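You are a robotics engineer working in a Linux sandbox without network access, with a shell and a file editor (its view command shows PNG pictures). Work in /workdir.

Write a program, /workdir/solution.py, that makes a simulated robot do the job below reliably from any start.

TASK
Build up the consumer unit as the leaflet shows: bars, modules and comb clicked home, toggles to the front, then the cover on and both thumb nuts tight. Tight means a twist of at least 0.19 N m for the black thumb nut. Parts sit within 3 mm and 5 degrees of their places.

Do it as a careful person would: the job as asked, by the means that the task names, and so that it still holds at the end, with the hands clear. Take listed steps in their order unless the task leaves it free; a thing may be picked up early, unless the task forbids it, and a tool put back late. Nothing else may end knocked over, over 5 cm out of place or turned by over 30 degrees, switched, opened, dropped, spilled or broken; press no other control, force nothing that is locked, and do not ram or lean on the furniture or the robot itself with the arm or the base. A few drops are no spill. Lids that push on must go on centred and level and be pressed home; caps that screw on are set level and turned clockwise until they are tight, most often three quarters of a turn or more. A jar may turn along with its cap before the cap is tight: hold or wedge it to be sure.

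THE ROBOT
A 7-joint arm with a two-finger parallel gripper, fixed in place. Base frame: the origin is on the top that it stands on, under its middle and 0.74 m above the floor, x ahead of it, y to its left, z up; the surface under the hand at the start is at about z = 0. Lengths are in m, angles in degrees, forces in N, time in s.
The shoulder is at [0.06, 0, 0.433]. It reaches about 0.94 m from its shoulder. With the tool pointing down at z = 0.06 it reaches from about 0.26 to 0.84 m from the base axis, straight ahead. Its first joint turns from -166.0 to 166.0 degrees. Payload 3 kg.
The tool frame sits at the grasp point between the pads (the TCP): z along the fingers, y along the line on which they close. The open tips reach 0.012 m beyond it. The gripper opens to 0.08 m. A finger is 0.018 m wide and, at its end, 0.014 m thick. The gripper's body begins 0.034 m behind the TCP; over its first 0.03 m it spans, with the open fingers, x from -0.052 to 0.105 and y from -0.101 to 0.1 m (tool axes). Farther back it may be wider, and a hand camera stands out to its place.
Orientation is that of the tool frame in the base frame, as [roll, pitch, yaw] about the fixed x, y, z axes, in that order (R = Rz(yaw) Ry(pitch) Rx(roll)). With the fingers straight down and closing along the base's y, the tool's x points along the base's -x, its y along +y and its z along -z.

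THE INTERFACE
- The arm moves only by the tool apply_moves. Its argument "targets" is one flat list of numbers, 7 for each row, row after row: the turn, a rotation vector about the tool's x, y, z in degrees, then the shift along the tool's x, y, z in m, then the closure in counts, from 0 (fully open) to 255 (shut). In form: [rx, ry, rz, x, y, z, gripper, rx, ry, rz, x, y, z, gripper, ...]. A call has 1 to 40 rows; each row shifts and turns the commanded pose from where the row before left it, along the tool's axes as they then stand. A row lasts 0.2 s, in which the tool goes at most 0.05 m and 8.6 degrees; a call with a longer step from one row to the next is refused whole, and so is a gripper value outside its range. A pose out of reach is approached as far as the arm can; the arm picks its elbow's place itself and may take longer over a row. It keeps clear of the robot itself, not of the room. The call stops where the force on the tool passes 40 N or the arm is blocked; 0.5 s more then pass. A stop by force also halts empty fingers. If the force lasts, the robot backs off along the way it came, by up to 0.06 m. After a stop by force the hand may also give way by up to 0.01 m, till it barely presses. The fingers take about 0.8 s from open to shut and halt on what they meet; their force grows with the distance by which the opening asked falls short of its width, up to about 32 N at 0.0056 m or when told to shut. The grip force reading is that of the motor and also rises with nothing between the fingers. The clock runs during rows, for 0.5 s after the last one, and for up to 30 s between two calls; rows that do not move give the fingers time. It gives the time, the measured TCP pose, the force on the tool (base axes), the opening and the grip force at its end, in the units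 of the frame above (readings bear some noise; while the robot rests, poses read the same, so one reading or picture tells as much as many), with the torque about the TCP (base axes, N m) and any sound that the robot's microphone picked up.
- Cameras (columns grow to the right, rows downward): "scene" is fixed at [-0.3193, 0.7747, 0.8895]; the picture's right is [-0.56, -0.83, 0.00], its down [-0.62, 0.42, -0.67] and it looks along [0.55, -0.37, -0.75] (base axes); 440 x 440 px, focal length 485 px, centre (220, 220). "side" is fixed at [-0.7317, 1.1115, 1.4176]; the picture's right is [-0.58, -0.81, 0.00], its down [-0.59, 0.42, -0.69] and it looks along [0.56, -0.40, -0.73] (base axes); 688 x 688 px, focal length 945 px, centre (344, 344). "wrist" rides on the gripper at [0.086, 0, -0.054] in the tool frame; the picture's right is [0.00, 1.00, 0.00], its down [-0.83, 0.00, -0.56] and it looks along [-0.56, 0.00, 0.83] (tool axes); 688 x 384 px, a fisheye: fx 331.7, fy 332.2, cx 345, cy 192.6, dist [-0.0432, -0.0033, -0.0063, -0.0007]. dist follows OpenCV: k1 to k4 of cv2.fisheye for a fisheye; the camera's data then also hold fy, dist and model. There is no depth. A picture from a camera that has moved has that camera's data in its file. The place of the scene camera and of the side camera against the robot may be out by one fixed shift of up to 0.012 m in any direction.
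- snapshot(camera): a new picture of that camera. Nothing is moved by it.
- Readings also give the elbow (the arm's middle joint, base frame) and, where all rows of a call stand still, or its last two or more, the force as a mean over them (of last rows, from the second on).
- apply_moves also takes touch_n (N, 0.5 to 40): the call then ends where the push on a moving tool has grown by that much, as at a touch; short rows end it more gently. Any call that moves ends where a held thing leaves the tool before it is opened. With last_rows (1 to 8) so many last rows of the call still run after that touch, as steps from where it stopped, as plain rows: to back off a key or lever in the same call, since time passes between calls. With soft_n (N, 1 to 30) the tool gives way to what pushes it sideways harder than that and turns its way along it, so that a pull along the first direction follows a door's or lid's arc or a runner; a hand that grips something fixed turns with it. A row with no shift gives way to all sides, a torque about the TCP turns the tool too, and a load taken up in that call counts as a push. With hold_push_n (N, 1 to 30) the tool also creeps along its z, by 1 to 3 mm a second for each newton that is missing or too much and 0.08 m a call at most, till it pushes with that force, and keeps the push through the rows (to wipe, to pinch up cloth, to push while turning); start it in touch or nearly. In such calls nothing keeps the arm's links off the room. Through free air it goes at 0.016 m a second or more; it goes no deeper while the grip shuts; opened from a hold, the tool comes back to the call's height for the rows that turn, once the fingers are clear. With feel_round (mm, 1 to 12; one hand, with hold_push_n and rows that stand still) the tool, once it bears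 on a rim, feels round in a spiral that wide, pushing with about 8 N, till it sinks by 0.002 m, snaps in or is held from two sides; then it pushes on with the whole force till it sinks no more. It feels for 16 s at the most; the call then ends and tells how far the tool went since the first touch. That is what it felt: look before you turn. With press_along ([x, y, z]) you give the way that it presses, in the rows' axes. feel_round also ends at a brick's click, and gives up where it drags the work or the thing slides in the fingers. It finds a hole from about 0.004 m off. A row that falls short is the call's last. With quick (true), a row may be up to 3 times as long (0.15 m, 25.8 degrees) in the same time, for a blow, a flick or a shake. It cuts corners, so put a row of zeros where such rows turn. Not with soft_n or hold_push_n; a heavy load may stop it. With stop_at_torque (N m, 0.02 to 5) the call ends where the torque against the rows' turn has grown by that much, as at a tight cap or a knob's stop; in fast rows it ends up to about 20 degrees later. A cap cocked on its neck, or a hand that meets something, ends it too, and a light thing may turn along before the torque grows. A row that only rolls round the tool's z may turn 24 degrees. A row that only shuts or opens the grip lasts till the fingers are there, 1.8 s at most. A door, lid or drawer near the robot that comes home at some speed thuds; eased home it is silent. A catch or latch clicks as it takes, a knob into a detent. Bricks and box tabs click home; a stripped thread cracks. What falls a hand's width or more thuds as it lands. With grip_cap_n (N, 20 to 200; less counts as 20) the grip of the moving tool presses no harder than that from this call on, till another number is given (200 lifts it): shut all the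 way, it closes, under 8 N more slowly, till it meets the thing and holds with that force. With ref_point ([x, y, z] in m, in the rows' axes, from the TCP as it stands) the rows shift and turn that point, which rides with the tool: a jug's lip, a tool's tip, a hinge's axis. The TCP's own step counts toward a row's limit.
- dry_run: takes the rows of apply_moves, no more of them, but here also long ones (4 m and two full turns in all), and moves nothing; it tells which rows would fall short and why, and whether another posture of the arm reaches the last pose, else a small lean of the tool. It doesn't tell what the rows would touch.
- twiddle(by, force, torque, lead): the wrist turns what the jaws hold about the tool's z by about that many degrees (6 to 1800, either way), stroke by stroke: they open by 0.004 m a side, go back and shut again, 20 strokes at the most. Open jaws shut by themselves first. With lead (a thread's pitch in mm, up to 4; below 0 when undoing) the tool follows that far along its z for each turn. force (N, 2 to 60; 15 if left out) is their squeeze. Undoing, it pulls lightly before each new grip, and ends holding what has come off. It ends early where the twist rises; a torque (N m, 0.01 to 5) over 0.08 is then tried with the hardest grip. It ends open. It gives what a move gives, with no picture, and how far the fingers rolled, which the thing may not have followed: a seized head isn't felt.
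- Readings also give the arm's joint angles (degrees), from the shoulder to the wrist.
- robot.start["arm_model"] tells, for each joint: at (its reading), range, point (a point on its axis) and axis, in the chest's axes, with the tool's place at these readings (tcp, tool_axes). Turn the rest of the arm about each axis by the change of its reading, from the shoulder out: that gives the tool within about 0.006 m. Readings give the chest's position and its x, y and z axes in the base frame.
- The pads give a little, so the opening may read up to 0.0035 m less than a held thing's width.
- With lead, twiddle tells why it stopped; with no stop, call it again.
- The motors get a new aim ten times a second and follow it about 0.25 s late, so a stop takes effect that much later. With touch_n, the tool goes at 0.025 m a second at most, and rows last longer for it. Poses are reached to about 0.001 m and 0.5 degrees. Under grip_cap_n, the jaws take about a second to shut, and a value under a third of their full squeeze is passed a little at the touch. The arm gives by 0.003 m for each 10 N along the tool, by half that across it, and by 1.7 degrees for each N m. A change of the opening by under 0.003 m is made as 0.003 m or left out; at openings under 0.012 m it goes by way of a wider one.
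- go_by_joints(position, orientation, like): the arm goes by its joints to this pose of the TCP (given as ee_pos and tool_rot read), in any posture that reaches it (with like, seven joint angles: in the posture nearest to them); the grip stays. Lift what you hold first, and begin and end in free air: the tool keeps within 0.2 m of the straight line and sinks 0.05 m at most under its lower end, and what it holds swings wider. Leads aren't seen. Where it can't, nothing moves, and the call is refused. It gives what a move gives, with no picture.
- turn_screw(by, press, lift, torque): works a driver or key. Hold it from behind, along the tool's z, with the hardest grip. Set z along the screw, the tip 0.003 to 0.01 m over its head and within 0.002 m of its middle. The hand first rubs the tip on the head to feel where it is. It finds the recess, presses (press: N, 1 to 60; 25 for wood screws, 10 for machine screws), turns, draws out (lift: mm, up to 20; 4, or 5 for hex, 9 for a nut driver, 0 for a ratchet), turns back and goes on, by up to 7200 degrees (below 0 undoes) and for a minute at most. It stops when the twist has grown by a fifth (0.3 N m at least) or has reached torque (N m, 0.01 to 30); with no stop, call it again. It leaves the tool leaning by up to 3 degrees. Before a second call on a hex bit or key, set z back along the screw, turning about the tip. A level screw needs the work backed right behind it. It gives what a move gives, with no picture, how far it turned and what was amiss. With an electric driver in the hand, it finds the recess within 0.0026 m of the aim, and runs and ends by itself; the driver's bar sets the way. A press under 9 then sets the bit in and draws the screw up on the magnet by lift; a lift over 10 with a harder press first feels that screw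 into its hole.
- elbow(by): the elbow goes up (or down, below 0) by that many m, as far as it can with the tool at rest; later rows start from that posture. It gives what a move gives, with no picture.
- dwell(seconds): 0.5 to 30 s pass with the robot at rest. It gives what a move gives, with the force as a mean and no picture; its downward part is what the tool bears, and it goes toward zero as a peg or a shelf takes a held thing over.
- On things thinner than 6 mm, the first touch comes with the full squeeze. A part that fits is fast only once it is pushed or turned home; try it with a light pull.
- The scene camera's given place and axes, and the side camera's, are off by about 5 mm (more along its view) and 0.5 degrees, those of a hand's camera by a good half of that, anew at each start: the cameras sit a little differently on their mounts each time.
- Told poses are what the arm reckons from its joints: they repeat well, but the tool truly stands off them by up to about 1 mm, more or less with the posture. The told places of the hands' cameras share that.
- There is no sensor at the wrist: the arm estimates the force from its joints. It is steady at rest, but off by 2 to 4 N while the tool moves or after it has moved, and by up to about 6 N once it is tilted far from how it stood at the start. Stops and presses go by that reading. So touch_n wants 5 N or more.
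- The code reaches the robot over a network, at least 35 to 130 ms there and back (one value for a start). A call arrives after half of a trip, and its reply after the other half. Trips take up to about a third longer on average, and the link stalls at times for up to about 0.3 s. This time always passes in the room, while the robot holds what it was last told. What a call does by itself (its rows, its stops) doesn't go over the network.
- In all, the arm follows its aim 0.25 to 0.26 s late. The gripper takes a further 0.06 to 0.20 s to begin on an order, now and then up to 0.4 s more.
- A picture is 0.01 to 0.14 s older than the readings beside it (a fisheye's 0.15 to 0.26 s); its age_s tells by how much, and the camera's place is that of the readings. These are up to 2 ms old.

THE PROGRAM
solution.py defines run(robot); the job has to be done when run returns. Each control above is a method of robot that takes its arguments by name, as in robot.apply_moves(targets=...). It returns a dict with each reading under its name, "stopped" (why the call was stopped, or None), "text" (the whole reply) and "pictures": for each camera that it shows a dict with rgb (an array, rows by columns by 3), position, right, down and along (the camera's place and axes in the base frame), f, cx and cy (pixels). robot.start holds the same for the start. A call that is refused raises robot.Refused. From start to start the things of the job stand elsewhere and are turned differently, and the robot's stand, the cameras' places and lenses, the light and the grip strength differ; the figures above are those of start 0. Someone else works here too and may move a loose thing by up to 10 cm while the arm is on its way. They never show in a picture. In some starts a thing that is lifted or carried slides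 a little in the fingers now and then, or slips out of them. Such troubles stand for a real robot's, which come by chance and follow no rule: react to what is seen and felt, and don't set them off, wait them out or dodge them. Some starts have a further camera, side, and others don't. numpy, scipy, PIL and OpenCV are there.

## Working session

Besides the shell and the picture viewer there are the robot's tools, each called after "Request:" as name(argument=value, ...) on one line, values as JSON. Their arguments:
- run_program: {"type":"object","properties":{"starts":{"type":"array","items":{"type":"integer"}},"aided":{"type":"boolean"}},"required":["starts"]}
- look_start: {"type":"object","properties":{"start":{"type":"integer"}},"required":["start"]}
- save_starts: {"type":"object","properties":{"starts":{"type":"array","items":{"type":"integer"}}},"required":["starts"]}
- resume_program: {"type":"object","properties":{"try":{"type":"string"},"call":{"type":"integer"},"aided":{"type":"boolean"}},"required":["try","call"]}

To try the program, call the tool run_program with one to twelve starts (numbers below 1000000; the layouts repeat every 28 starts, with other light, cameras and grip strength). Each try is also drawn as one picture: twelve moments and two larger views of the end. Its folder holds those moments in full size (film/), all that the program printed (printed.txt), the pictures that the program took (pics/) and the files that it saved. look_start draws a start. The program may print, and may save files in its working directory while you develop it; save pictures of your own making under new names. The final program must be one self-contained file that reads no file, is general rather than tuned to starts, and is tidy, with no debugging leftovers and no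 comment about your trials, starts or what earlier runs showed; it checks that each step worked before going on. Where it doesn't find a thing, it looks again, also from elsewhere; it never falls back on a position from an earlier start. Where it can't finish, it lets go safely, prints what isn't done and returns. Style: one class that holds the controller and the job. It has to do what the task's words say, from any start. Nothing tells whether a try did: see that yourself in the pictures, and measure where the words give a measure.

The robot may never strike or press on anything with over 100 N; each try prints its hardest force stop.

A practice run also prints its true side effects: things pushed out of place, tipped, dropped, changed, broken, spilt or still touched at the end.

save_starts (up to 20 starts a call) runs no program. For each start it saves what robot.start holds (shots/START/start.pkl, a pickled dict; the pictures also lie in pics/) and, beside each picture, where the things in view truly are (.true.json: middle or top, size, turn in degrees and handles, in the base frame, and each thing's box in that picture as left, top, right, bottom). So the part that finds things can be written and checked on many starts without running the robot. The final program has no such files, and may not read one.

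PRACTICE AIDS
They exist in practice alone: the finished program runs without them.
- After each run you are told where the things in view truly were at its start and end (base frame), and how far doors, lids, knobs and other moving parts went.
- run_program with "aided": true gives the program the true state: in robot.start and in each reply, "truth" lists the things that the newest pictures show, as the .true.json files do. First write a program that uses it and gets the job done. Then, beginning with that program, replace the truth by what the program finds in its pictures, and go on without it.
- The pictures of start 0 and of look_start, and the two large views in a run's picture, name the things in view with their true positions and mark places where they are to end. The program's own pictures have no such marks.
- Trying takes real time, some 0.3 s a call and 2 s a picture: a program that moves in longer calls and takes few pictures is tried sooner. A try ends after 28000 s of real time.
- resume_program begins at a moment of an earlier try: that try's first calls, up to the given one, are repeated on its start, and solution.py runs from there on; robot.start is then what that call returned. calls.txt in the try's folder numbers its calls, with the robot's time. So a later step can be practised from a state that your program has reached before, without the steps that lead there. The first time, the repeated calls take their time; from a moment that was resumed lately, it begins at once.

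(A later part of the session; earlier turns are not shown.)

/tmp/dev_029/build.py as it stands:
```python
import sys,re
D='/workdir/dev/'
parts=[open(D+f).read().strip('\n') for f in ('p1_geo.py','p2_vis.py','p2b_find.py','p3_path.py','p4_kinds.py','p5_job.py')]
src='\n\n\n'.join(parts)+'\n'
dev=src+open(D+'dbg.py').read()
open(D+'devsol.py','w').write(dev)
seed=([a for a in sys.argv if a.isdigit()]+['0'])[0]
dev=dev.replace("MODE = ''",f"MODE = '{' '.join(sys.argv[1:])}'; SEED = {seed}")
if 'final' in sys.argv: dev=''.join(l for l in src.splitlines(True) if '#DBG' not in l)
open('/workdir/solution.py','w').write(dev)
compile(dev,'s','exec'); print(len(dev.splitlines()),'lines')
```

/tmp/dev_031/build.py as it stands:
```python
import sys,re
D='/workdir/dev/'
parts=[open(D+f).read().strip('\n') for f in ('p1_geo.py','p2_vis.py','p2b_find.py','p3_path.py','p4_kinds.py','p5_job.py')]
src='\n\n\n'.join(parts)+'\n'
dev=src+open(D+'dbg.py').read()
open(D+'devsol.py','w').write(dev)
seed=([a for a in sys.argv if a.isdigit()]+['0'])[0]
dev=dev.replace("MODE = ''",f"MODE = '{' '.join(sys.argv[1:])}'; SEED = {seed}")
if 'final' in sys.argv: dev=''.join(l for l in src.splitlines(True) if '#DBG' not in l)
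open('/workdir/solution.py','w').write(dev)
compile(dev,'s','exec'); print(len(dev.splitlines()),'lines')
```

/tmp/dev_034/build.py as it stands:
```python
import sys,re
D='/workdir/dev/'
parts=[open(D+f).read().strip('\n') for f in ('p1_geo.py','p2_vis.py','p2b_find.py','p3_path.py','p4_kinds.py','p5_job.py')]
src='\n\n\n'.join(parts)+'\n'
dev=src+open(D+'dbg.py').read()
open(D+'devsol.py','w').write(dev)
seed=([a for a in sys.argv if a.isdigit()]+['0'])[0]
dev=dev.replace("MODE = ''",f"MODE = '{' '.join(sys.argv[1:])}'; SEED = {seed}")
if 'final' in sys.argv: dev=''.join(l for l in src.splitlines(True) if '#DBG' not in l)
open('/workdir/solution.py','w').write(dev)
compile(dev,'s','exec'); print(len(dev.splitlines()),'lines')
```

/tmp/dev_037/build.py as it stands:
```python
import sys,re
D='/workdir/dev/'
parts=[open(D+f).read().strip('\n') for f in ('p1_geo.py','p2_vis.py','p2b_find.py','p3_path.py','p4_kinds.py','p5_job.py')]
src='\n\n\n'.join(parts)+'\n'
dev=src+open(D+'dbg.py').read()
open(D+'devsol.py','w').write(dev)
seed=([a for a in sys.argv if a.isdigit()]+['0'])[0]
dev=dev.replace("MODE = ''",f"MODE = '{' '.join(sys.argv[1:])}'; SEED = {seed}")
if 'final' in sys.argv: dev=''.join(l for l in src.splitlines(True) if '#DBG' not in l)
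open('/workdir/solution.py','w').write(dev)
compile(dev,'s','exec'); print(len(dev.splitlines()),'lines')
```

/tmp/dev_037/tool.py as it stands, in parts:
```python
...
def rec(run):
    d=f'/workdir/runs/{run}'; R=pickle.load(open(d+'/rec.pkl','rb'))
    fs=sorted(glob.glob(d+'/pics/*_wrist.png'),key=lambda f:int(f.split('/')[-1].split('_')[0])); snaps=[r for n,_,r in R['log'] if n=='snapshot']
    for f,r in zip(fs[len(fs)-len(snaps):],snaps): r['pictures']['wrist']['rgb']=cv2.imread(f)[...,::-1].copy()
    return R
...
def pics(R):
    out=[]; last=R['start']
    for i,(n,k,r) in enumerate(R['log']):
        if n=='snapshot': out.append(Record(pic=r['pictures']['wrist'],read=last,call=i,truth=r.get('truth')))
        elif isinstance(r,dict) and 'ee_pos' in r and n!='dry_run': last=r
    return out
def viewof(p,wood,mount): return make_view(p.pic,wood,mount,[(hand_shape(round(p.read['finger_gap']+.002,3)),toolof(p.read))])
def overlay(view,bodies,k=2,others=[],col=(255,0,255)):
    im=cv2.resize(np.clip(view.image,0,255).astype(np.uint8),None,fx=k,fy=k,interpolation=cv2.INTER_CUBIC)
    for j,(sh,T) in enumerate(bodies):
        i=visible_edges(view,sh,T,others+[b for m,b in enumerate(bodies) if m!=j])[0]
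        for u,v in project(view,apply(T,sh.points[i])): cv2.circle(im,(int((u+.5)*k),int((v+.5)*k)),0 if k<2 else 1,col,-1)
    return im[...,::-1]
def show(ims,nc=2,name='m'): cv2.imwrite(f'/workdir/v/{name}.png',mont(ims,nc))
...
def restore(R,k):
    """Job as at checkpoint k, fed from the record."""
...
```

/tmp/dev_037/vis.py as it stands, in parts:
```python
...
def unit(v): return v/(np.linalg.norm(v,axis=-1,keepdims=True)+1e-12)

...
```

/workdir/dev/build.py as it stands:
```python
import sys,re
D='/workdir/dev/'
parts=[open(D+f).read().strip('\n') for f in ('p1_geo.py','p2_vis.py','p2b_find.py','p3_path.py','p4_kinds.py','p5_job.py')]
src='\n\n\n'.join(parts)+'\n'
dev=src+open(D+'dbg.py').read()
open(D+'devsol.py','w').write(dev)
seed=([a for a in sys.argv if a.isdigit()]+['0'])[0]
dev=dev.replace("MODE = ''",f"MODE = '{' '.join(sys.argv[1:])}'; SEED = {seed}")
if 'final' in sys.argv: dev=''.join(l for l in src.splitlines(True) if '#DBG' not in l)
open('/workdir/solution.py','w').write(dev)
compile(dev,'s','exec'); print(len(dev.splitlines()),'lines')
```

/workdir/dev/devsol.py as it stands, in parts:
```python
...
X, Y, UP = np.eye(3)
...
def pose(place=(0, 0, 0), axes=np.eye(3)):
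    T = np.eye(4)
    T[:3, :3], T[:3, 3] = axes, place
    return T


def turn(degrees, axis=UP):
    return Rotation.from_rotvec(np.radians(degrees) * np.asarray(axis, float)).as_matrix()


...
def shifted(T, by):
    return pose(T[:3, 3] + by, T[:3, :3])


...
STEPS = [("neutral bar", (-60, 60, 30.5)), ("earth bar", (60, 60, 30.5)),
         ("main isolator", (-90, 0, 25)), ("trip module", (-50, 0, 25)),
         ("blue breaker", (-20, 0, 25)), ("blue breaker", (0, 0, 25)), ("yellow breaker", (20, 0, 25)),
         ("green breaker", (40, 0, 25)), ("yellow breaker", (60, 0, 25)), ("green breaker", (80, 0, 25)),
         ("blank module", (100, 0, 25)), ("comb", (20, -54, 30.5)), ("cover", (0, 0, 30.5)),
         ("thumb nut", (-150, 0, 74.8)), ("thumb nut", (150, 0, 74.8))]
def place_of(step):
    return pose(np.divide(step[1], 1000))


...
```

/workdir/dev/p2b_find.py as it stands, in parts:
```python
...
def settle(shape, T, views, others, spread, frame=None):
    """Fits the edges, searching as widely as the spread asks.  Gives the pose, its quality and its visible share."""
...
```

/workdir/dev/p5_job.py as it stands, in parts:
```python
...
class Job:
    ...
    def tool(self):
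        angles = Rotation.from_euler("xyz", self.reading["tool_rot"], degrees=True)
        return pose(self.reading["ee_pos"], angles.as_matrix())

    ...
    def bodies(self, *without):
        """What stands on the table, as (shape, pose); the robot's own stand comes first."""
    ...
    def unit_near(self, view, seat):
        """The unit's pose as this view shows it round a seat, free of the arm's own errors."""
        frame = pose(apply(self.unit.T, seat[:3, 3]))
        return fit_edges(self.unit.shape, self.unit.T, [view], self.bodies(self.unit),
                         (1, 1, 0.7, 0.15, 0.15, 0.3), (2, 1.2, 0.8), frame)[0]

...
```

Request:
run_program(starts=[75,97,102,71,94])

```text
start 75: the program ran to its end; ended at 1194 s after 516 calls; force stops 0; side effects: none; picture: runs/038_start75/film.png
truly, at the start (base frame, m): consumer unit middle [0.325, 0.295, 0.045], turned -88.0 degrees; white front cover middle [0.339, -0.102, 0.031], turned 9.0 degrees; main isolator middle [0.353, 0.543, 0.037], turned -83.0 degrees; trip module middle [0.348, 0.619, 0.037], turned -79.0 degrees; blue breaker middle [0.108, 0.441, 0.037], turned -102.0 degrees; blue breaker middle [0.194, 0.683, 0.037], turned -92.0 degrees; yellow breaker middle [0.219, 0.559, 0.037], turned -108.0 degrees; green breaker middle [0.165, 0.622, 0.037], turned -74.0 degrees; yellow breaker middle [0.232, 0.733, 0.037], turned -71.0 degrees; green breaker middle [0.481, 0.667, 0.037], turned -112.0 degrees; blank module middle [0.395, 0.739, 0.033], turned -72.0 degrees; blue neutral bar middle [0.137, 0.357, 0.013], turned -83.0 degrees; green earth bar middle [0.182, 0.381, 0.013], turned -95.0 degrees; orange busbar comb middle [0.174, 0.209, 0.02],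 turned -88.0 degrees; black thumb nut middle [0.158, 0.075, 0.008], turned -120.0 degrees; black thumb nut middle [0.459, 0.073, 0.008], turned -81.0 degrees
truly, at the end (base frame, m): consumer unit middle [0.324, 0.294, 0.045], turned -88.0 degrees; white front cover middle [0.325, 0.294, 0.062], turned 92.0 degrees; main isolator middle [0.321, 0.385, 0.062], turned -88.0 degrees; trip module middle [0.322, 0.345, 0.062], turned -88.0 degrees; blue breaker middle [0.324, 0.315, 0.062], turned -88.0 degrees; blue breaker middle [0.324, 0.294, 0.062], turned -88.0 degrees; yellow breaker middle [0.325, 0.274, 0.062], turned -88.0 degrees; green breaker middle [0.326, 0.254, 0.062], turned -88.0 degrees; yellow breaker middle [0.327, 0.234, 0.062], turned -88.0 degrees; green breaker middle [0.327, 0.214, 0.062], turned -88.0 degrees; blank module middle [0.328, 0.195, 0.058], turned -88.0 degrees; blue neutral bar middle [0.382, 0.357, 0.043], turned -88.0 degrees; green earth bar middle [0.386, 0.237, 0.043], turned -88.0 degrees; orange busbar comb middle [0.278, 0.273, 0.05], turned -88.0 degrees; black thumb nut middle [0.329, 0.145, 0.083], turned -74.0 degrees; black thumb nut middle [0.319, 0.444, 0.083], turned -98.0 degrees
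The consumer unit is built up.
time 1194.3 calls 516 cpu 147 MB 365

start 97: the program ran to its end; ended at 1489 s after 600 calls; force stops 0; side effects: none; picture: runs/038_start97/film.png
truly, at the start (base frame, m): consumer unit middle [0.34, 0.304, 0.045], turned -87.0 degrees; white front cover middle [0.359, -0.083, 0.031], turned 13.0 degrees; main isolator middle [0.376, 0.531, 0.037], turned -92.0 degrees; trip module middle [0.4, 0.599, 0.037], turned -92.0 degrees; blue breaker middle [0.215, 0.535, 0.037], turned -93.0 degrees; blue breaker middle [0.237, 0.671, 0.037], turned -94.0 degrees; yellow breaker middle [0.109, 0.529, 0.037], turned -114.0 degrees; green breaker middle [0.211, 0.607, 0.037], turned -94.0 degrees; yellow breaker middle [0.203, 0.734, 0.037], turned -119.0 degrees; green breaker middle [0.385, 0.665, 0.037], turned -97.0 degrees; blank module middle [0.366, 0.714, 0.033], turned -78.0 degrees; blue neutral bar middle [0.178, 0.424, 0.013], turned -52.0 degrees; green earth bar middle [0.145, 0.288, 0.013], turned -98.0 degrees; orange busbar comb middle [0.195, 0.162, 0.02], turned -91.0 degrees; black thumb nut middle [0.284, 0.078, 0.008], turned -97.0 degrees; black thumb nut middle [0.351, 0.079, 0.008], turned -54.0 degrees
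truly, at the end (base frame, m): consumer unit middle [0.339, 0.304, 0.045], turned -87.0 degrees; white front cover middle [0.339, 0.304, 0.062], turned 93.0 degrees; main isolator middle [0.335, 0.394, 0.062], turned -88.0 degrees; trip module middle [0.337, 0.354, 0.062], turned -88.0 degrees; blue breaker middle [0.339, 0.324, 0.062], turned -87.0 degrees; blue breaker middle [0.34, 0.304, 0.062], turned -87.0 degrees; yellow breaker middle [0.341, 0.284, 0.062], turned -87.0 degrees; green breaker middle [0.342, 0.264, 0.062], turned -87.0 degrees; yellow breaker middle [0.342, 0.244, 0.062], turned -87.0 degrees; green breaker middle [0.343, 0.224, 0.062], turned -87.0 degrees; blank module middle [0.344, 0.204, 0.058], turned -87.0 degrees; blue neutral bar middle [0.396, 0.366, 0.043], turned -87.0 degrees; green earth bar middle [0.402, 0.246, 0.043], turned 93.0 degrees; orange busbar comb middle [0.294, 0.281, 0.05], turned -87.0 degrees; black thumb nut middle [0.346, 0.154, 0.083], turned -139.0 degrees; black thumb nut middle [0.332, 0.453, 0.083], turned -120.0 degrees
Setback: the fingers closed to 0 mm on the thumb nut.
The consumer unit is built up.
time 1489.0 calls 600 cpu 287 MB 546

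start 102: the program ran to its end; ended at 1133 s after 486 calls; force stops 1, the hardest at 48 N; side effects: none; picture: runs/038_start102/film.png
truly, at the start (base frame, m): consumer unit middle [0.358, 0.277, 0.045], turned -90.0 degrees; white front cover middle [0.319, -0.108, 0.031], turned 1.0 degrees; main isolator middle [0.376, 0.529, 0.037], turned -99.0 degrees; trip module middle [0.361, 0.606, 0.037], turned -84.0 degrees; blue breaker middle [0.264, 0.51, 0.037], turned -104.0 degrees; blue breaker middle [0.138, 0.622, 0.037], turned -101.0 degrees; yellow breaker middle [0.135, 0.554, 0.037], turned -74.0 degrees; green breaker middle [0.243, 0.612, 0.037], turned -68.0 degrees; yellow breaker middle [0.196, 0.698, 0.037], turned -122.0 degrees; green breaker middle [0.303, 0.668, 0.037], turned -100.0 degrees; blank module middle [0.445, 0.726, 0.033], turned -112.0 degrees; blue neutral bar middle [0.125, 0.33, 0.013], turned -126.0 degrees; green earth bar middle [0.232, 0.417, 0.013], turned -87.0 degrees; orange busbar comb middle [0.213, 0.212, 0.02], turned -91.0 degrees; black thumb nut middle [0.191, 0.062, 0.008], turned -100.0 degrees; black thumb nut middle [0.386, 0.033, 0.008], turned -73.0 degrees
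truly, at the end (base frame, m): consumer unit middle [0.358, 0.276, 0.045], turned -90.0 degrees; white front cover middle [0.36, 0.277, 0.062], turned 90.0 degrees; main isolator middle [0.358, 0.367, 0.062], turned -90.0 degrees; trip module middle [0.358, 0.327, 0.062], turned -90.0 degrees; blue breaker middle [0.359, 0.296, 0.062], turned -90.0 degrees; blue breaker middle [0.359, 0.276, 0.062], turned -90.0 degrees; yellow breaker middle [0.359, 0.256, 0.062], turned -90.0 degrees; green breaker middle [0.359, 0.236, 0.062], turned -90.0 degrees; yellow breaker middle [0.359, 0.216, 0.062], turned -90.0 degrees; green breaker middle [0.359, 0.196, 0.062], turned -90.0 degrees; blank module middle [0.359, 0.176, 0.058], turned -90.0 degrees; blue neutral bar middle [0.418, 0.336, 0.043], turned -90.0 degrees; green earth bar middle [0.418, 0.216, 0.043], turned -90.0 degrees; orange busbar comb middle [0.312, 0.257, 0.05], turned -91.0 degrees; black thumb nut middle [0.359, 0.426, 0.083], turned 177.0 degrees; black thumb nut middle [0.358, 0.126, 0.083], turned -77.0 degrees
The consumer unit is built up.
time 1133.3 calls 486 cpu 115 MB 342

start 71: the program ran to its end; ended at 1211 s after 482 calls; force stops 0; side effects: none; picture: runs/038_start71/film.png
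truly, at the start (base frame, m): consumer unit middle [0.44, -0.046, 0.045], turned -136.0 degrees; white front cover middle [0.225, -0.343, 0.031], turned -43.0 degrees; main isolator middle [0.622, 0.115, 0.037], turned -112.0 degrees; trip module middle [0.751, 0.104, 0.037], turned -153.0 degrees; blue breaker middle [0.529, 0.222, 0.037], turned -132.0 degrees; blue breaker middle [0.632, 0.32, 0.037], turned -139.0 degrees; yellow breaker middle [0.546, 0.276, 0.037], turned -135.0 degrees; green breaker middle [0.66, 0.196, 0.037], turned -135.0 degrees; yellow breaker middle [0.789, 0.308, 0.037], turned -151.0 degrees; green breaker middle [0.727, 0.217, 0.037], turned -124.0 degrees; blank module middle [0.768, 0.24, 0.033], turned -131.0 degrees; blue neutral bar middle [0.285, 0.153, 0.013], turned -164.0 degrees; green earth bar middle [0.386, 0.12, 0.013], turned -155.0 degrees; orange busbar comb middle [0.205, -0.008, 0.02], turned -153.0 degrees; black thumb nut middle [0.196, -0.13, 0.008], turned -114.0 degrees; black thumb nut middle [0.324, -0.247, 0.008], turned -130.0 degrees
truly, at the end (base frame, m): consumer unit middle [0.439, -0.046, 0.045], turned -136.0 degrees; white front cover middle [0.44, -0.046, 0.062], turned 44.0 degrees; main isolator middle [0.505, 0.017, 0.062], turned -136.0 degrees; trip module middle [0.476, -0.011, 0.062], turned -136.0 degrees; blue breaker middle [0.454, -0.032, 0.062], turned -136.0 degrees; blue breaker middle [0.44, -0.046, 0.062], turned -136.0 degrees; yellow breaker middle [0.425, -0.06, 0.062], turned -136.0 degrees; green breaker middle [0.411, -0.074, 0.062], turned -136.0 degrees; yellow breaker middle [0.396, -0.087, 0.062], turned -136.0 degrees; green breaker middle [0.382, -0.101, 0.062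], turned -136.0 degrees; blank module middle [0.367, -0.115, 0.058], turned -136.0 degrees; blue neutral bar middle [0.524, -0.048, 0.043], turned -136.0 degrees; green earth bar middle [0.437, -0.13, 0.043], turned -136.0 degrees; orange busbar comb middle [0.393, -0.026, 0.05], turned -136.0 degrees; black thumb nut middle [0.331, -0.149, 0.083], turned -115.0 degrees; black thumb nut middle [0.548, 0.058, 0.083], turned 77.0 degrees
The consumer unit is built up.
time 1210.6 calls 482 cpu 117 MB 343

start 94: the program ran to its end; ended at 1303 s after 553 calls; force stops 0; side effects: none; picture: runs/038_start94/film.png
truly, at the start (base frame, m): consumer unit middle [0.458, 0.091, 0.045], turned -135.0 degrees; white front cover middle [0.262, -0.244, 0.031], turned -31.0 degrees; main isolator middle [0.673, 0.225, 0.037], turned -116.0 degrees; trip module middle [0.721, 0.294, 0.037], turned -137.0 degrees; blue breaker middle [0.537, 0.345, 0.037], turned -119.0 degrees; blue breaker middle [0.662, 0.436, 0.037], turned -139.0 degrees; yellow breaker middle [0.588, 0.376, 0.037], turned -131.0 degrees; green breaker middle [0.516, 0.458, 0.037], turned -105.0 degrees; yellow breaker middle [0.615, 0.538, 0.037], turned -160.0 degrees; green breaker middle [0.774, 0.312, 0.037], turned -133.0 degrees; blank module middle [0.749, 0.434, 0.033], turned -111.0 degrees; blue neutral bar middle [0.39, 0.346, 0.013], turned -125.0 degrees; green earth bar middle [0.401, 0.28, 0.013], turned -131.0 degrees; orange busbar comb middle [0.216, 0.133, 0.02], turned -139.0 degrees; black thumb nut middle [0.181, 0.03, 0.008], turned -132.0 degrees; black thumb nut middle [0.264, -0.025, 0.008], turned -137.0 degrees
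truly, at the end (base frame, m): consumer unit middle [0.456, 0.093, 0.045], turned -136.0 degrees; white front cover middle [0.457, 0.092, 0.062], turned 44.0 degrees; main isolator middle [0.521, 0.155, 0.062], turned -136.0 degrees; trip module middle [0.492, 0.128, 0.062], turned -136.0 degrees; blue breaker middle [0.471, 0.106, 0.062], turned -136.0 degrees; blue breaker middle [0.456, 0.092, 0.062], turned -136.0 degrees; yellow breaker middle [0.442, 0.078, 0.062], turned -136.0 degrees; green breaker middle [0.428, 0.064, 0.062], turned -136.0 degrees; yellow breaker middle [0.413, 0.05, 0.062], turned -136.0 degrees; green breaker middle [0.399, 0.037, 0.062], turned -136.0 degrees; blank module middle [0.384, 0.023, 0.058], turned -136.0 degrees; blue neutral bar middle [0.541, 0.091, 0.043], turned -136.0 degrees; green earth bar middle [0.455, 0.008, 0.043], turned -136.0 degrees; orange busbar comb middle [0.409, 0.112, 0.05], turned -136.0 degrees; black thumb nut middle [0.564, 0.197, 0.083], turned -110.0 degrees; black thumb nut middle [0.348, -0.012, 0.083], turned 164.0 degrees
Setback: the comb has slid too far in the fingers.
The consumer unit is built up.
time 1302.5 calls 553 cpu 174 MB 365
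```

```bash
cd /workdir; grep -h twiddle runs/038*/notes.txt | cut -c1-190 | sed 's/the twist at the wrist rose to the torque asked for/TQ/'; grep -B8 -A5 "passed its limit" runs/038_start102/notes.txt | grep -v "\[pic" | cut -c1-200; echo; grep -B8 -A25 "closed to 0" runs/038_start97/notes.txt | grep -v "\[pic" | cut -c1-200; echo; grep -B12 -A25 "slid too far" runs/038_start94/notes.txt | grep -v "\[pic" | cut -c1-200
```

```text
   twiddle None 900.0 [-0.25 -1.01 21.26] [-90.59  -0.31  -0.5 ] 0.0391 [65.9, 34.6, -8.6, 129.3, 16.4, 16.5, 78.8]
   twiddle None 900.0 [-0.55 -0.71 19.26] [-91.13   0.2   -0.2 ] 0.0391 [63.6, 34.8, -6.7, 129.1, 14.1, 16.7, 80.7]
   twiddle TQ 191.0 [-0.35 -1.01 19.06] [-85.     0.31  -0.07] 0.0393 [61.7, 34.7, -5.3, 129.1, 11.6, 16.5, 76.4]
   twiddle TQ 1.0 [-0.55 -1.11 18.56] [86.69  0.19 -0.11] 0.0382 [26.0, 38.7, 23.7, 126.7, -41.3, 22.1, -57.5]
   twiddle None 900.0 [-0.47 -0.29 19.13] [-91.67  -0.31  -0.39] 0.0391 [24.2, 24.4, 10.8, 159.2, 53.3, -6.0, 49.4]
   twiddle None 900.0 [-0.27 -1.19 17.93] [-91.11  -0.09   0.5 ] 0.0389 [26.5, 24.2, 7.9, 159.1, 51.2, -4.1, 50.8]
   twiddle TQ 181.0 [-0.67 -0.99 18.23] [-42.47   0.01  -0.14] 0.039 [21.8, 23.6, 7.4, 162.6, 26.3, -6.8, 22.0]
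   twiddle TQ 1.0 [-0.77 -0.99 18.53] [81.02  0.08 -0.11] 0.0382 [23.9, 23.6, -8.4, 162.2, -31.8, -6.6, -56.3]
   twiddle None 900.0 [ 0.08 -0.78 18.6 ] [-90.77  -0.09   0.4 ] 0.0396 [23.9, 33.6, -12.9, 133.5, 27.0, 15.7, 71.1]
   twiddle None 900.0 [-0.52  0.42 17.7 ] [-91.03   1.09  -0.62] 0.0382 [23.3, 33.5, -11.9, 133.8, 31.5, 14.6, 67.0]
   twiddle TQ 230.0 [-0.62  0.22 17.6 ] [-82.7    0.01  -0.1 ] 0.0379 [23.6, 33.6, -12.3, 133.8, 27.7, 14.7, 62.3]
   twiddle TQ 17.0 [-0.62  0.52 19.4 ] [70.17  0.19 -0.07] 0.0391 [-9.3, 33.2, 11.8, 134.1, -25.3, 14.6, -51.7]
   twiddle None 900.0 [-0.51  1.06 19.81] [-91.83  -0.73  -0.98] 0.0391 [-35.3, 25.1, 19.1, 161.1, 57.2, -10.5, 45.8]
   twiddle None 900.0 [-0.91  0.76 16.91] [-91.25  -0.8    0.12] 0.0391 [-30.3, 25.3, 15.2, 159.3, 63.2, -8.0, 40.6]
   twiddle TQ 262.0 [-0.81  0.96 17.91] [-87.09  -0.1    0.09] 0.0394 [-33.0, 24.8, 16.3, 161.0, 55.3, -8.4, 42.7]
   twiddle TQ 1.0 [-1.31  0.76 18.71] [88.68  0.    0.  ] 0.0384 [-25.3, 23.2, -9.8, 165.0, -26.3, -8.7, -68.1]
   twiddle None 900.0 [-0.71 -0.31 17.33] [-90.82   0.2    0.3 ] 0.0394 [71.2, 34.8, -8.8, 129.8, 18.3, 16.8, 77.4]
   twiddle None 900.0 [-0.91 -0.61 16.53] [-90.63  -0.3   -0.4 ] 0.0394 [68.8, 34.6, -6.8, 130.5, 13.8, 15.0, 80.7]
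   twiddle TQ 185.0 [-0.61 -0.51 18.53] [-77.7    0.08   0.12] 0.0394 [65.0, 34.1, -4.0, 130.5, 8.6, 15.7, 71.4]
   twiddle TQ 2.0 [-0.41 -0.71 18.33] [86.83  0.1  -0.01] 0.0386 [30.5, 38.2, 23.8, 127.9, -42.3, 21.7, -56.8]
   twiddle None 900.0 [-0.84 -0.12 17.6 ] [-91.53   0.11   0.4 ] 0.0394 [23.4, 24.1, 14.9, 163.1, 44.3, -8.4, 56.4]
   twiddle None 900.0 [-0.74 -0.22 17.1 ] [-91.5   0.    0.1] 0.039 [22.4, 24.5, 15.9, 163.0, 44.8, -9.2, 55.7]
   twiddle TQ 187.0 [-1.24  0.18 18.1 ] [-64.31  -0.09  -0.04] 0.0394 [23.6, 23.6, 12.3, 164.9, 32.0, -9.4, 39.3]
   twiddle TQ 1.0 [-0.74 -0.52 19.  ] [78.05  0.2  -0.04] 0.0394 [32.0, 23.2, -11.3, 165.1, -30.9, -9.1, -54.1]
   twiddle None 900.0 [-0.94 -0.29 18.76] [-90.55   0.6    0.19] 0.0392 [38.3, 37.8, -14.1, 124.0, 26.2, 21.1, 71.6]
   twiddle None 900.0 [-1.34  0.61 18.56] [-91.05   0.18  -1.  ] 0.0389 [37.0, 37.4, -12.6, 124.9, 24.4, 18.9, 73.5]
   twiddle TQ 234.0 [-0.74  0.61 17.36] [15.17  0.1  -0.39] 0.0392 [14.2, 36.7, 5.7, 125.2, -10.5, 18.1, -7.7]
   twiddle TQ 2.0 [-1.34  0.51 18.46] [85.36  0.1  -0.01] 0.0383 [-0.5, 38.7, 18.2, 123.7, -31.4, 22.0, -63.3]
   twiddle None 900.0 [-2.2   0.39 19.07] [-69.46  -0.51   0.23] 0.0392 [-14.5, 25.9, 25.0, 161.9, 64.5, -12.3, 16.6]
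   twiddle None 900.0 [-5.3   1.99 18.47] [-91.04  -0.61  -0.49] 0.0383 [-14.7, 25.3, 23.0, 165.7, 47.6, -14.0, 53.1]
   twiddle TQ 254.0 [-5.4   2.19 17.27] [-121.18   -0.33   -0.15] 0.0383 [-17.4, 26.7, 27.1, 163.5, 58.1, -14.4, 73.4]
   twiddle TQ 36.0 [-5.6   0.29 18.17] [55.   -0.08  0.06] 0.0385 [1.8, 22.8, -8.4, 168.9, -15.6, -11.9, -42.8]
   twiddle None 900.0 [-0.2  -0.24 18.39] [-90.84  -0.39   0.41] 0.0392 [68.8, 35.7, -7.8, 127.2, 13.4, 18.2, 81.5]
   twiddle None 900.0 [-0.1  -0.24 18.49] [-90.83  -0.7    0.21] 0.0381 [69.1, 35.8, -8.0, 127.3, 13.1, 17.9, 81.8]
   twiddle TQ 234.0 [ 0.   -0.44 17.89] [33.99  0.   -0.36] 0.0381 [41.0, 37.0, 14.4, 126.7, -27.3, 18.9, -14.4]
   twiddle TQ 12.0 [ 0.3  -0.94 17.89] [74.65  0.29 -0.08] 0.0392 [32.1, 39.0, 22.1, 125.5, -38.2, 22.0, -47.9]
   twiddle None 900.0 [-0.43 -0.58 18.85] [-91.35   0.3   -0.01] 0.0392 [28.0, 24.1, 10.5, 159.9, 47.3, -5.4, 53.6]
   twiddle None 900.0 [-0.33 -0.88 17.65] [-90.89   0.01   0.7 ] 0.0392 [31.3, 24.2, 7.8, 159.3, 48.6, -4.0, 52.7]
   twiddle TQ 182.0 [-0.83 -0.38 18.85] [-47.41   0.36   0.2 ] 0.0392 [26.7, 23.4, 7.6, 162.3, 26.5, -5.9, 26.5]
   twiddle TQ 1.0 [-0.73 -0.88 18.75] [85.47 -0.2   0.02] 0.0381 [29.3, 23.8, -9.4, 161.5, -35.8, -6.2, -57.3]
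   in hand [-0.47  0.07  0.08  0.03  0.93 -0.06] 0.78 
   unit [-0.48  0.17  0.   -0.   -0.   -0.02] 0.64
   in hand [ 0.29 -0.13 -0.1  -0.11 -0.18 -0.15] 0.83 
   error [ 0.4   0.13 -0.02 -0.02 -0.24 -0.08] 0.46 unit [-0.06 -0.29  0.09 -0.1  -0.01 -0.02]
   lowered [ 0.19  0.64  4.48 -0.02 -0.24 -0.08] [-0.1, 0.0, 1.4] None
   heard snap
   stopped: stopped in row 12: the force on the tool passed its limit at 48 N (the readings are from after the stop); the  [-1.4, 0.1, 1.4]
   lowered [-0.01  0.76 -0.52  0.18 -0.23 -0.08] [-1.4, 0.1, 1.4] snap
   seated [-0.18  0.53 -0.17  0.04 -0.02  0.06] 0.78
== ('yellow breaker', (60, 0, 25)) 0 412.0 [38.5, 16.0, -0.4, 156.9, -2.9, 7.5, -48.8]
   call 234 cpu 75

   in hand [ 0.63  0.15 -0.53  0.02  0.15  0.02] 0.63 
  plan thumb nut 4.88 [ 0.3  15.25  0.01 74.75  4.82 -1.32] 0.041 (450, 0, 0, -177) [ 0.  0. 20.] [ 0.  0. 20.]
  plan thumb nut 4.64 [ 0.3  15.33  0.01 44.67  0.    0.  ] 0.041 (610, 0, 0, -57) [ 0.  0. 20.] [ 0.  0. 20.]
  plan thumb nut 4.64 [ 0.3  15.33  0.01 44.67  0.    0.  ] 0.041 (610, 0, 0, -57) [ 0.  0. 20.] [ 0.  0. 20.]
  search thumb nut [(0.51, (351, 79, 0, 33), 0, 0), (0.06, (390, 129, 0, 126), 0, 0), (0.05, (314, 126, 0, 158), 0, 0)]
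  plan thumb nut 3.64 [ 0.3  15.17  0.01 44.83  0.    0.  ] 0.041 (610, 0, 0, -57) [ 0.  0. 20.] [ 0.  0. 20.]
SETBACK the fingers closed to 0 mm on the thumb nut
== ('cover', (0, 0, 30.5)) 1 838.5 [5.2, 44.0, 13.6, 157.0, 25.6, -22.0, -69.1]
   call 432 cpu 210
  search unit [(0.51, (339, 304, 0, -87), 0, 0), (0.27, (338, 321, 0, -87), 0, 0), (0.12, (372, 301, 0, -110), 0, 0)]
  search thumb nut [(0.58, (283, 65, 0, -119), 0, 0), (0.48, (285, 64, 19, -94), 163, 3), (0.48, (285, 65, 19, -154), 169, 3)]
  search cover [(0.75, (359, -83, 0, -167), 0, 0), (0.69, (359, -83, 1, -167), 0, 3), (0.68, (359, -83, 1, -167), 0, 3)]
  plan thumb nut -0.36 [ 0.37 79.    0.01 43.76  0.   -0.  ] 0.041 seat [ 0.  0. 20.] [ 0.  0. 20.]
  plan thumb nut 6.01 [ 0.23 16.27  0.01 43.73 -3.46  3.61] 0.041 (450, 0, 0, -147) [ 0.  0. 20.] [ 0.  0. 20.]
  plan thumb nut 5.49 [  0.23  16.44   0.02  28.56 -11.95  21.96] 0.041 (450, -240, 0, -132) [ 0.  0. 20.] [ 0.  0. 20.]
  plan thumb nut 5.49 [  0.23  16.44   0.02  28.56 -11.95  21.96] 0.041 (450, -240, 0, -132) [ 0.  0. 20.] [ 0.  0. 20.]
  search thumb nut [(0.6, (283, 65, 0, 153), 0, 0), (0.54, (284, 65, 0, -30), 2, 3), (0.53, (283, 66, 0, -31), 4, 3)]
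  plan thumb nut 4.49 [  0.23  16.47   0.02  28.53 -11.94  21.97] 0.041 (450, -240, 0, -132) [ 0.  0. 20.] [ 0.  0. 20.]
   in hand [ 0.47 -0.17 -0.72 -0.29  0.46 -0.14] 0.58 
  plan cover -0.34 [  0.34 -23.75   0.06  36.74  -0.     0.  ] 0.027 seat [ 0.  0. 20.] [ 0.  0. 20.]
  search cover [(0.76, (359, -83, 0, -167), 0, 0), (0.7, (359, -83, 0, -167), 0, 3), (0.7, (359, -83, 0, -167), 0, 3)]
  plan cover -1.34 [  0.34 -23.75   0.06  36.74   0.     0.  ] 0.027 seat [ 0.  0. 20.] [ 0.  0. 20.]

  search comb [(0.44, (285, 286, 0, 45), 0, 0), (0.44, (285, 286, 0, -135), 0, 0), (0.23, (323, 324, 0, -135), 0, 0)]
  plan comb -0.27 [ 0.36 51.84  0.04 82.74 -0.    0.  ] 0.046 seat [ 0.  0. 20.] [ 0.  0. 20.]
  search comb [(0.56, (284, 286, 0, -135), 0, 0), (0.4, (284, 286, 0, 45), 0, 0), (0.24, (266, 269, 0, 45), 0, 0)]
  plan comb -0.27 [ 0.36 51.98  0.04 82.64  0.   -0.  ] 0.046 seat [ 0.  0. 20.] [ 0.  0. 20.]
   in hand [-0.22 -0.09  0.04 -0.1   0.36 -0.13] 0.66 
   unit [ 0.49 -0.17  0.   -0.    0.    0.22] 0.68
   in hand [  3.6   -0.17   3.3    0.1  -16.22  -0.03] 0.59 0.52
   error [-0.56  7.58  3.24 16.49 -0.11 -0.22] 8.11 unit [ 0.08 -0.   -0.08  0.07  0.13  0.06]
SETBACK the comb has slid too far in the fingers
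== ('comb', (20, -54, 30.5)) 1 610.9 [-6.4, 10.2, 19.5, 160.6, -22.0, 10.2, -99.9]
   call 346 cpu 97
   in hand [-4.18  0.38 -1.94 -0.17 16.35  0.09] 0.61 0.61
   in hand [ 0.01 -0.39  0.    0.04 -0.12  0.06] 0.66 
  search comb [(0.53, (326, 326, 0, -136), 0, 0), (0.43, (325, 326, -1, -136), 2, 3), (0.43, (326, 326, -1, -136), 1, 3)]
  plan comb -0.01 [  0.42  50.77   0.04 -96.3    0.    -0.  ] 0.046 seat [ 0.  0. 20.] [ 0.  0. 20.]
  search comb [(0.47, (326, 325, 0, -136), 0, 0), (0.42, (326, 325, 0, -136), 0, 3), (0.39, (326, 325, 0, 44), 0, 0)]
  plan comb -1.01 [  0.42  50.74   0.04 -96.25   0.    -0.  ] 0.046 seat [ 0.  0. 20.] [ 0.  0. 20.]
   in hand [-0.37 -0.02 -0.05  0.18  1.25  0.14] 0.67 
   unit [-0.03 -0.01  0.   -0.    0.   -0.19] 0.72
   in hand [ 0.58  0.09  0.08 -0.04 -0.71 -0.05] 0.74 
   error [-0.43 -0.3  -0.07 -0.87  0.05 -0.03] 0.44 unit [-0.14  0.36  0.29  0.11 -0.   -0.02]
   lowered [-0.15  0.11  1.14 -0.57 -0.05 -0.03] [0.4, -0.6, 1.4] None
   heard snap
   lowered [ 0.06 -0.03 -0.76 -0.37  0.05 -0.13] [0.1, 0.1, 1.9] snap
   seated [ 0.06  0.13 -0.55  0.09 -0.07 -0.14] 0.58
```

View /workdir/runs/038_start102/film.png

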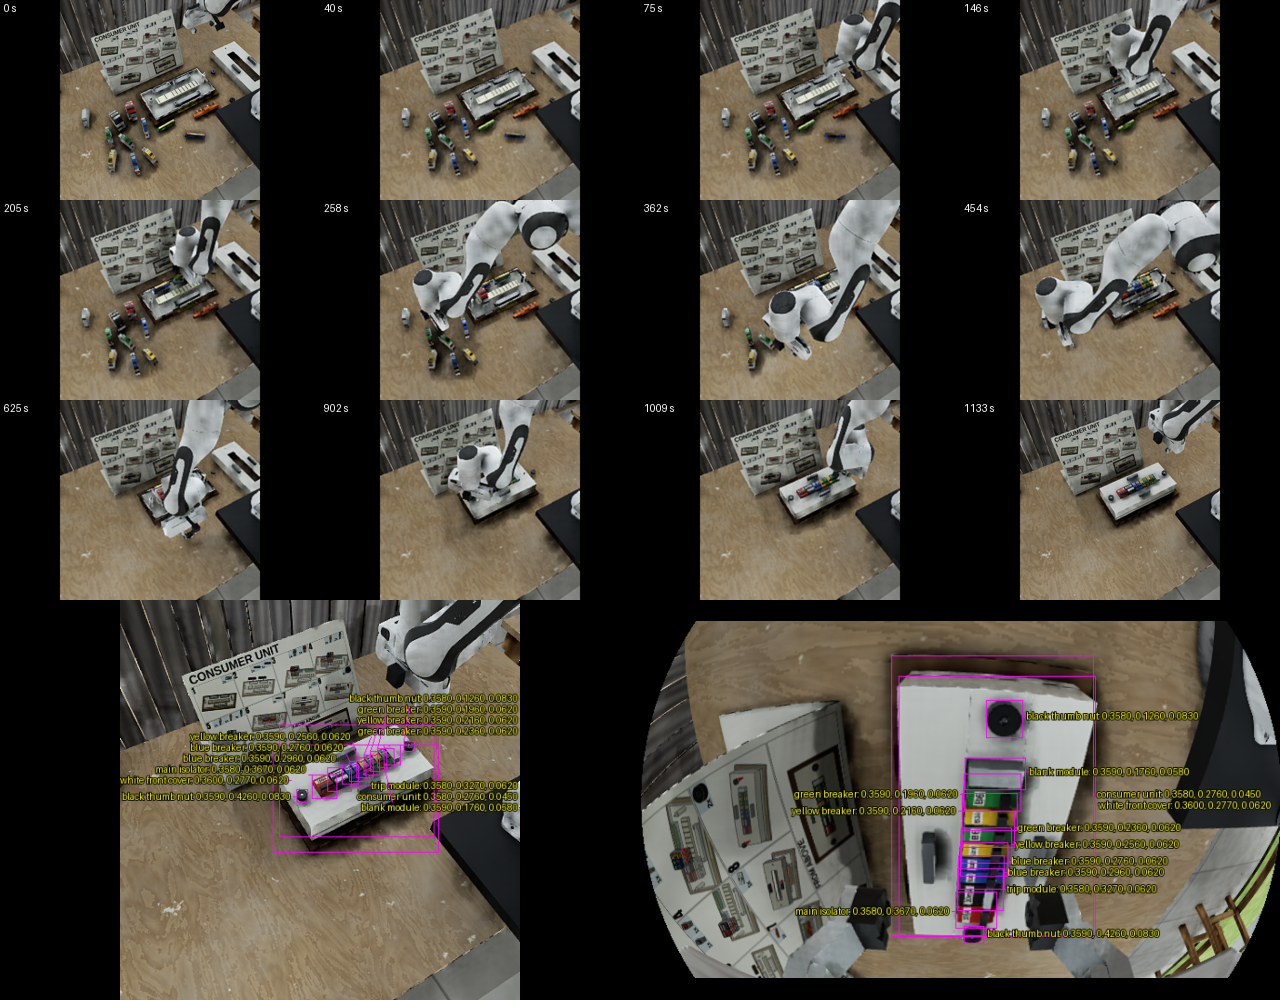

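```bash
cd /workdir && python3 - <<'EOF'
import glob,re,ast
for kind in ('comb','blank'):
  out=[]
  for f in sorted(glob.glob('/workdir/runs/03[0-8]*/notes.txt')):
    L=open(f).read().splitlines(); L=[l for l in L if '[pic' not in l]
    for i,l in enumerate(L):
        if 'search '+kind in l and 'plan' in L[i-1] and 'seat' in L[i-1]:
            a=ast.literal_eval(l[l.index('['):].strip())
            if not a or a[0][3]!=0: continue
            fl=[b for b in a[1:] if abs((b[1][3]-a[0][1][3])%360-180)<15]
            out.append((round(a[0][0]/fl[0][0],2) if fl else 9, round(float(L[i-1].split('[')[1].split()[3]))))
  print(kind,len(out),sorted(out)[:14])
EOF
cat > /tmp/b.py <<'EOF'
exec(open('dev/tool.py').read())
import sys,re
note=lambda *a:None
# in-hand and seated margins between a part and its reverse
for run in sys.argv[1:]:
    R=rec(run); P=pics(R); out=[]
    for k,st in enumerate(R['states'][:-1]):
        n=18-len(st['things'])
        if len(R['states'][k+1]['things'])==len(st['things']) or STEPS[n][0] not in('comb','blank module'): continue
        job=restore(R,k); th=[t for t in job.things if t.name==STEPS[n][0]][0]
        v=viewof([p for p in P if p.call<R['states'][k+1]['call']][-1],job.wood,job.mount)
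        job.unit.T=R['states'][k+1]['things'][0][1]; seat=job.unit_near(v,place_of(STEPS[n]))@place_of(STEPS[n])
        q=[settle(th.shape,seat@pose(axes=turn(a)),[v],job.bodies(th),(2,2,2,2,2,2))[1] for a in (0,180)]
        out.append(f'{th.name} seated {q[0]:.2f}/{q[1]:.2f}')
    print(run,*out,flush=True)
EOF
python3 /tmp/b.py 038_start75 038_start94 038_start71 & python3 /tmp/b.py 038_start97 038_start102 037_start66; wait
```

```text
comb 51 [(1.0, -97), (1.0, -79), (1.02, -85), (1.02, -84), (1.02, -81), (1.04, -81), (1.06, -86), (1.06, -85), (1.07, -97), (1.07, -86), (1.07, -85), (1.07, -84), (1.07, -84), (1.07, -83)]
blank 52 [(1.12, -1), (1.15, 3), (1.16, -29), (1.16, 3), (1.16, 14), (1.16, 20), (1.17, -37), (1.17, -31), (1.17, 5), (1.17, 52), (1.17, 56), (1.17, 59), (1.17, 61), (1.18, -80)]
038_start75 blank module seated 0.43/0.48 comb seated 0.07/0.05
038_start97 blank module seated 0.34/0.39 comb seated 0.07/0.05
038_start94 blank module seated 0.39/0.40 comb seated 0.04/0.04
038_start102 blank module seated 0.43/0.42 comb seated 0.09/0.04
038_start71 blank module seated 0.39/0.43 comb seated 0.08/0.04
037_start66 blank module seated 0.36/0.37 comb seated 0.06/0.04
```

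```bash
cd /workdir && python3 dev/build.py final && awk 'length>120{print FILENAME": "FNR}' solution.py; grep -nE "note\(|checkpoint|#DBG|six\(|flat\(|open\(" solution.py; python3 - <<'EOF'
import ast,re,collections
s=open('/workdir/solution.py').read(); t=ast.parse(s)
names=[n.name for n in ast.walk(t) if isinstance(n,(ast.FunctionDef,ast.ClassDef))]+[x.id for n in t.body if isinstance(n,ast.Assign) for x in ast.walk(n.targets[0]) if isinstance(x,ast.Name)]
print([n for n in names if len(re.findall(r'\b'+n+r'\b',s))<2])
print([l.strip() for l in s.splitlines() if '#' in l and '-----' not in l])
EOF
python3 -m pyflakes solution.py 2>&1 | head -3
```

```text
1776 lines
['__init__']
['# Each part with its place in the unit (mm): x to the right, y to the back.', 'T = reversed_pose(thing.shape, T)  # its front and back look much alike', 'thing.T, thing.known = last, thing is self.unit and last is not None  # the hand keeps clear of the unit', 'sure = 0.22 if thing is self.cover else 0.35  # the cover puts the unit in deep shade', 'for height in [0.0215, 0.02] + [0.0185] * 6:  # the fingertips sink with the nut and must stay off the cover', 'self.send([[0, 0, roll / 20, 0, 0, 0, self.closure]] * 20)  # the last joint goes back to mid-range']
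python3.13: No module named pyflakes
```

```bash
cd /workdir && python3 dev/build.py >/dev/null; for r in 034_start56 034_start60 037_start72 038_start75 038_start102 038_start71; do echo $r; grep -E -B1 "search comb" runs/$r/notes.txt | grep -E "pic|search comb" | cut -c1-130 | tr '\n' ' ' | sed 's/  */ /g; s/search comb/\n   /g'; echo; done; cat > /tmp/b.py <<'EOF'
exec(open('dev/tool.py').read())
import sys,re
note=lambda *a:None
for run in sys.argv[1:]:
    R=rec(run); P=pics(R); out=[]; ims=[]
    for k,st in enumerate(R['states'][:-1]):
        n=17-len(st['things'])
        if len(R['states'][k+1]['things'])==len(st['things']) or STEPS[n][0] not in('comb','blank module'): continue
        job=restore(R,k); th=[t for t in job.things if t.name==STEPS[n][0]][0]
        Q=[p for p in P if st['call']<p.call<R['states'][k+1]['call']]
        job.unit.T=R['states'][k+1]['things'][0][1]
        for p,dz in ((Q[-2],th.kind.hover),(Q[-1],0)):
            v=viewof(p,job.wood,job.mount)
            seat=shifted(job.unit.T@place_of(STEPS[n]),dz*UP)
            f=[settle(th.shape,seat@pose(axes=turn(a)),[v],job.bodies(th),(2,2,2,2,2,2)) for a in (0,180)]
            out.append(f'{th.name[:5]} {"hand" if dz else "seat"} {f[0][1]:.2f}/{f[1][1]:.2f}')
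            if th.name=='comb' and dz: ims.append(overlay(v,[(th.shape,f[0][0])],k=1))
        if th.name=='comb':
            g=[p for p in Q if p.read['finger_gap']>.04 and p is not Q[-1]][-1]; ims.append(overlay(viewof(g,job.wood,job.mount),[],k=1))
    print(run,*out,flush=True)
    if run=='038_start75': show(ims)
EOF
python3 /tmp/b.py 038_start75 038_start94 038_start71 & python3 /tmp/b.py 038_start97 038_start102 037_start66; wait
```

```text
034_start56
 
    [(0.6, (162, 163, 0, -95), 0, 0), (0.51, (162, 163, 0, 85), 0, 0)] [pic 75 ] 
    [(0.55, (163, 163, 0, -95), 0, 0), (0.35, (163, 163, 0, 85), 0, 0), (0.33, (159, 123, 0, -95), 0, 0)] [pic 77 ] 
    [(0.5, (82, 361, 0, -95), 0, 0), (0.46, (82, 361, 0, 85), 0, 0), (0.33, (81, 339, 0, 85), 0, 0)] 
034_start60
 
    [(0.56, (201, 154, 0, -97), 0, 0), (0.48, (201, 154, 0, 83), 0, 0)] [pic 71 ] 
    [(0.52, (201, 154, 0, -97), 0, 0), (0.38, (198, 134, 0, -97), 0, 0), (0.32, (201, 154, 0, 83), 0, 0)] [pic 73 ] 
    [(0.5, (83, 360, 0, -89), 0, 0), (0.47, (83, 360, 0, 91), 0, 0), (0.25, (82, 414, 0, -89), 0, 0)] 
037_start72
 
    [(0.58, (171, 185, 0, -97), 0, 0), (0.58, (171, 185, 0, -97), 0, 0), (0.49, (171, 185, 0, 83), 0, 0)] [pic 77 ] 
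    [(0.61, (172, 185, 0, -97), 0, 0), (0.45, (169, 165, 0, -97), 0, 0), (0.37, (172, 185, 0, 83), 0, 0)] [pic 79 ] 
    [(0.47, (82, 359, 0, -85), 0, 0), (0.44, (82, 359, 0, 95), 0, 0), (0.44, (82, 359, 0, 95), 0, 0)] 
038_start75
 
    [(0.57, (166, 208, 0, -88), 0, 0), (0.55, (166, 208, 0, -88), 0, 0), (0.46, (166, 208, 0, 92), 0, 0)] [pic 69 ] 
    [(0.57, (166, 209, 0, -88), 0, 0), (0.43, (166, 189, 0, -88), 0, 0), (0.39, (166, 209, 0, 92), 0, 0)] [pic 71 ] 
    [(0.48, (82, 360, 0, -88), 0, 0), (0.45, (81, 360, 0, 92), 0, 0), (0.36, (81, 374, 0, -88), 0, 0)] 
038_start102
 
    [(0.59, (206, 212, 0, -91), 0, 0), (0.48, (206, 212, 0, 89), 0, 0), (0.23, (206, 156, 0, 89), 0, 0)] [pic 68 ] 
    [(0.62, (205, 213, 0, -91), 0, 0), (0.47, (205, 213, 0, 89), 0, 0), (0.21, (205, 163, 0, 91), 0, 0)] 
038_start71
 
    [(0.59, (201, -2, 0, -153), 0, 0), (0.48, (201, -2, 0, 27), 0, 0), (0.48, (201, -2, 0, 27), 0, 0)] [pic 69 ] 
    [(0.51, (201, -2, 0, -153), 0, 0), (0.4, (237, 16, 0, -153), 0, 0), (0.38, (183, -11, 0, -153), 0, 0)] [pic 71 ] 
    [(0.51, (364, 246, 0, -136), 0, 0), (0.46, (364, 246, 0, 44), 0, 0), (0.31, (389, 269, 0, -136), 0, 0)] 
038_start75 blank hand 0.91/0.85 blank seat 0.89/0.80 comb hand 0.65/0.57 comb seat 0.62/0.49
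038_start97 blank hand 0.83/0.78 blank seat 0.80/0.72 comb hand 0.60/0.50 comb seat 0.54/0.40
038_start102 blank hand 0.91/0.84 blank seat 0.91/0.83 comb hand 0.61/0.58 comb seat 0.69/0.50
038_start94 blank hand 0.85/0.79 blank seat 0.85/0.72 comb hand 0.69/0.61 comb seat 0.58/0.45
038_start71 blank hand 0.90/0.84 blank seat 0.85/0.72 comb hand 0.69/0.60 comb seat 0.60/0.46
037_start66 blank hand 0.86/0.79 blank seat 0.86/0.75 comb hand 0.70/0.61 comb seat 0.62/0.48
```

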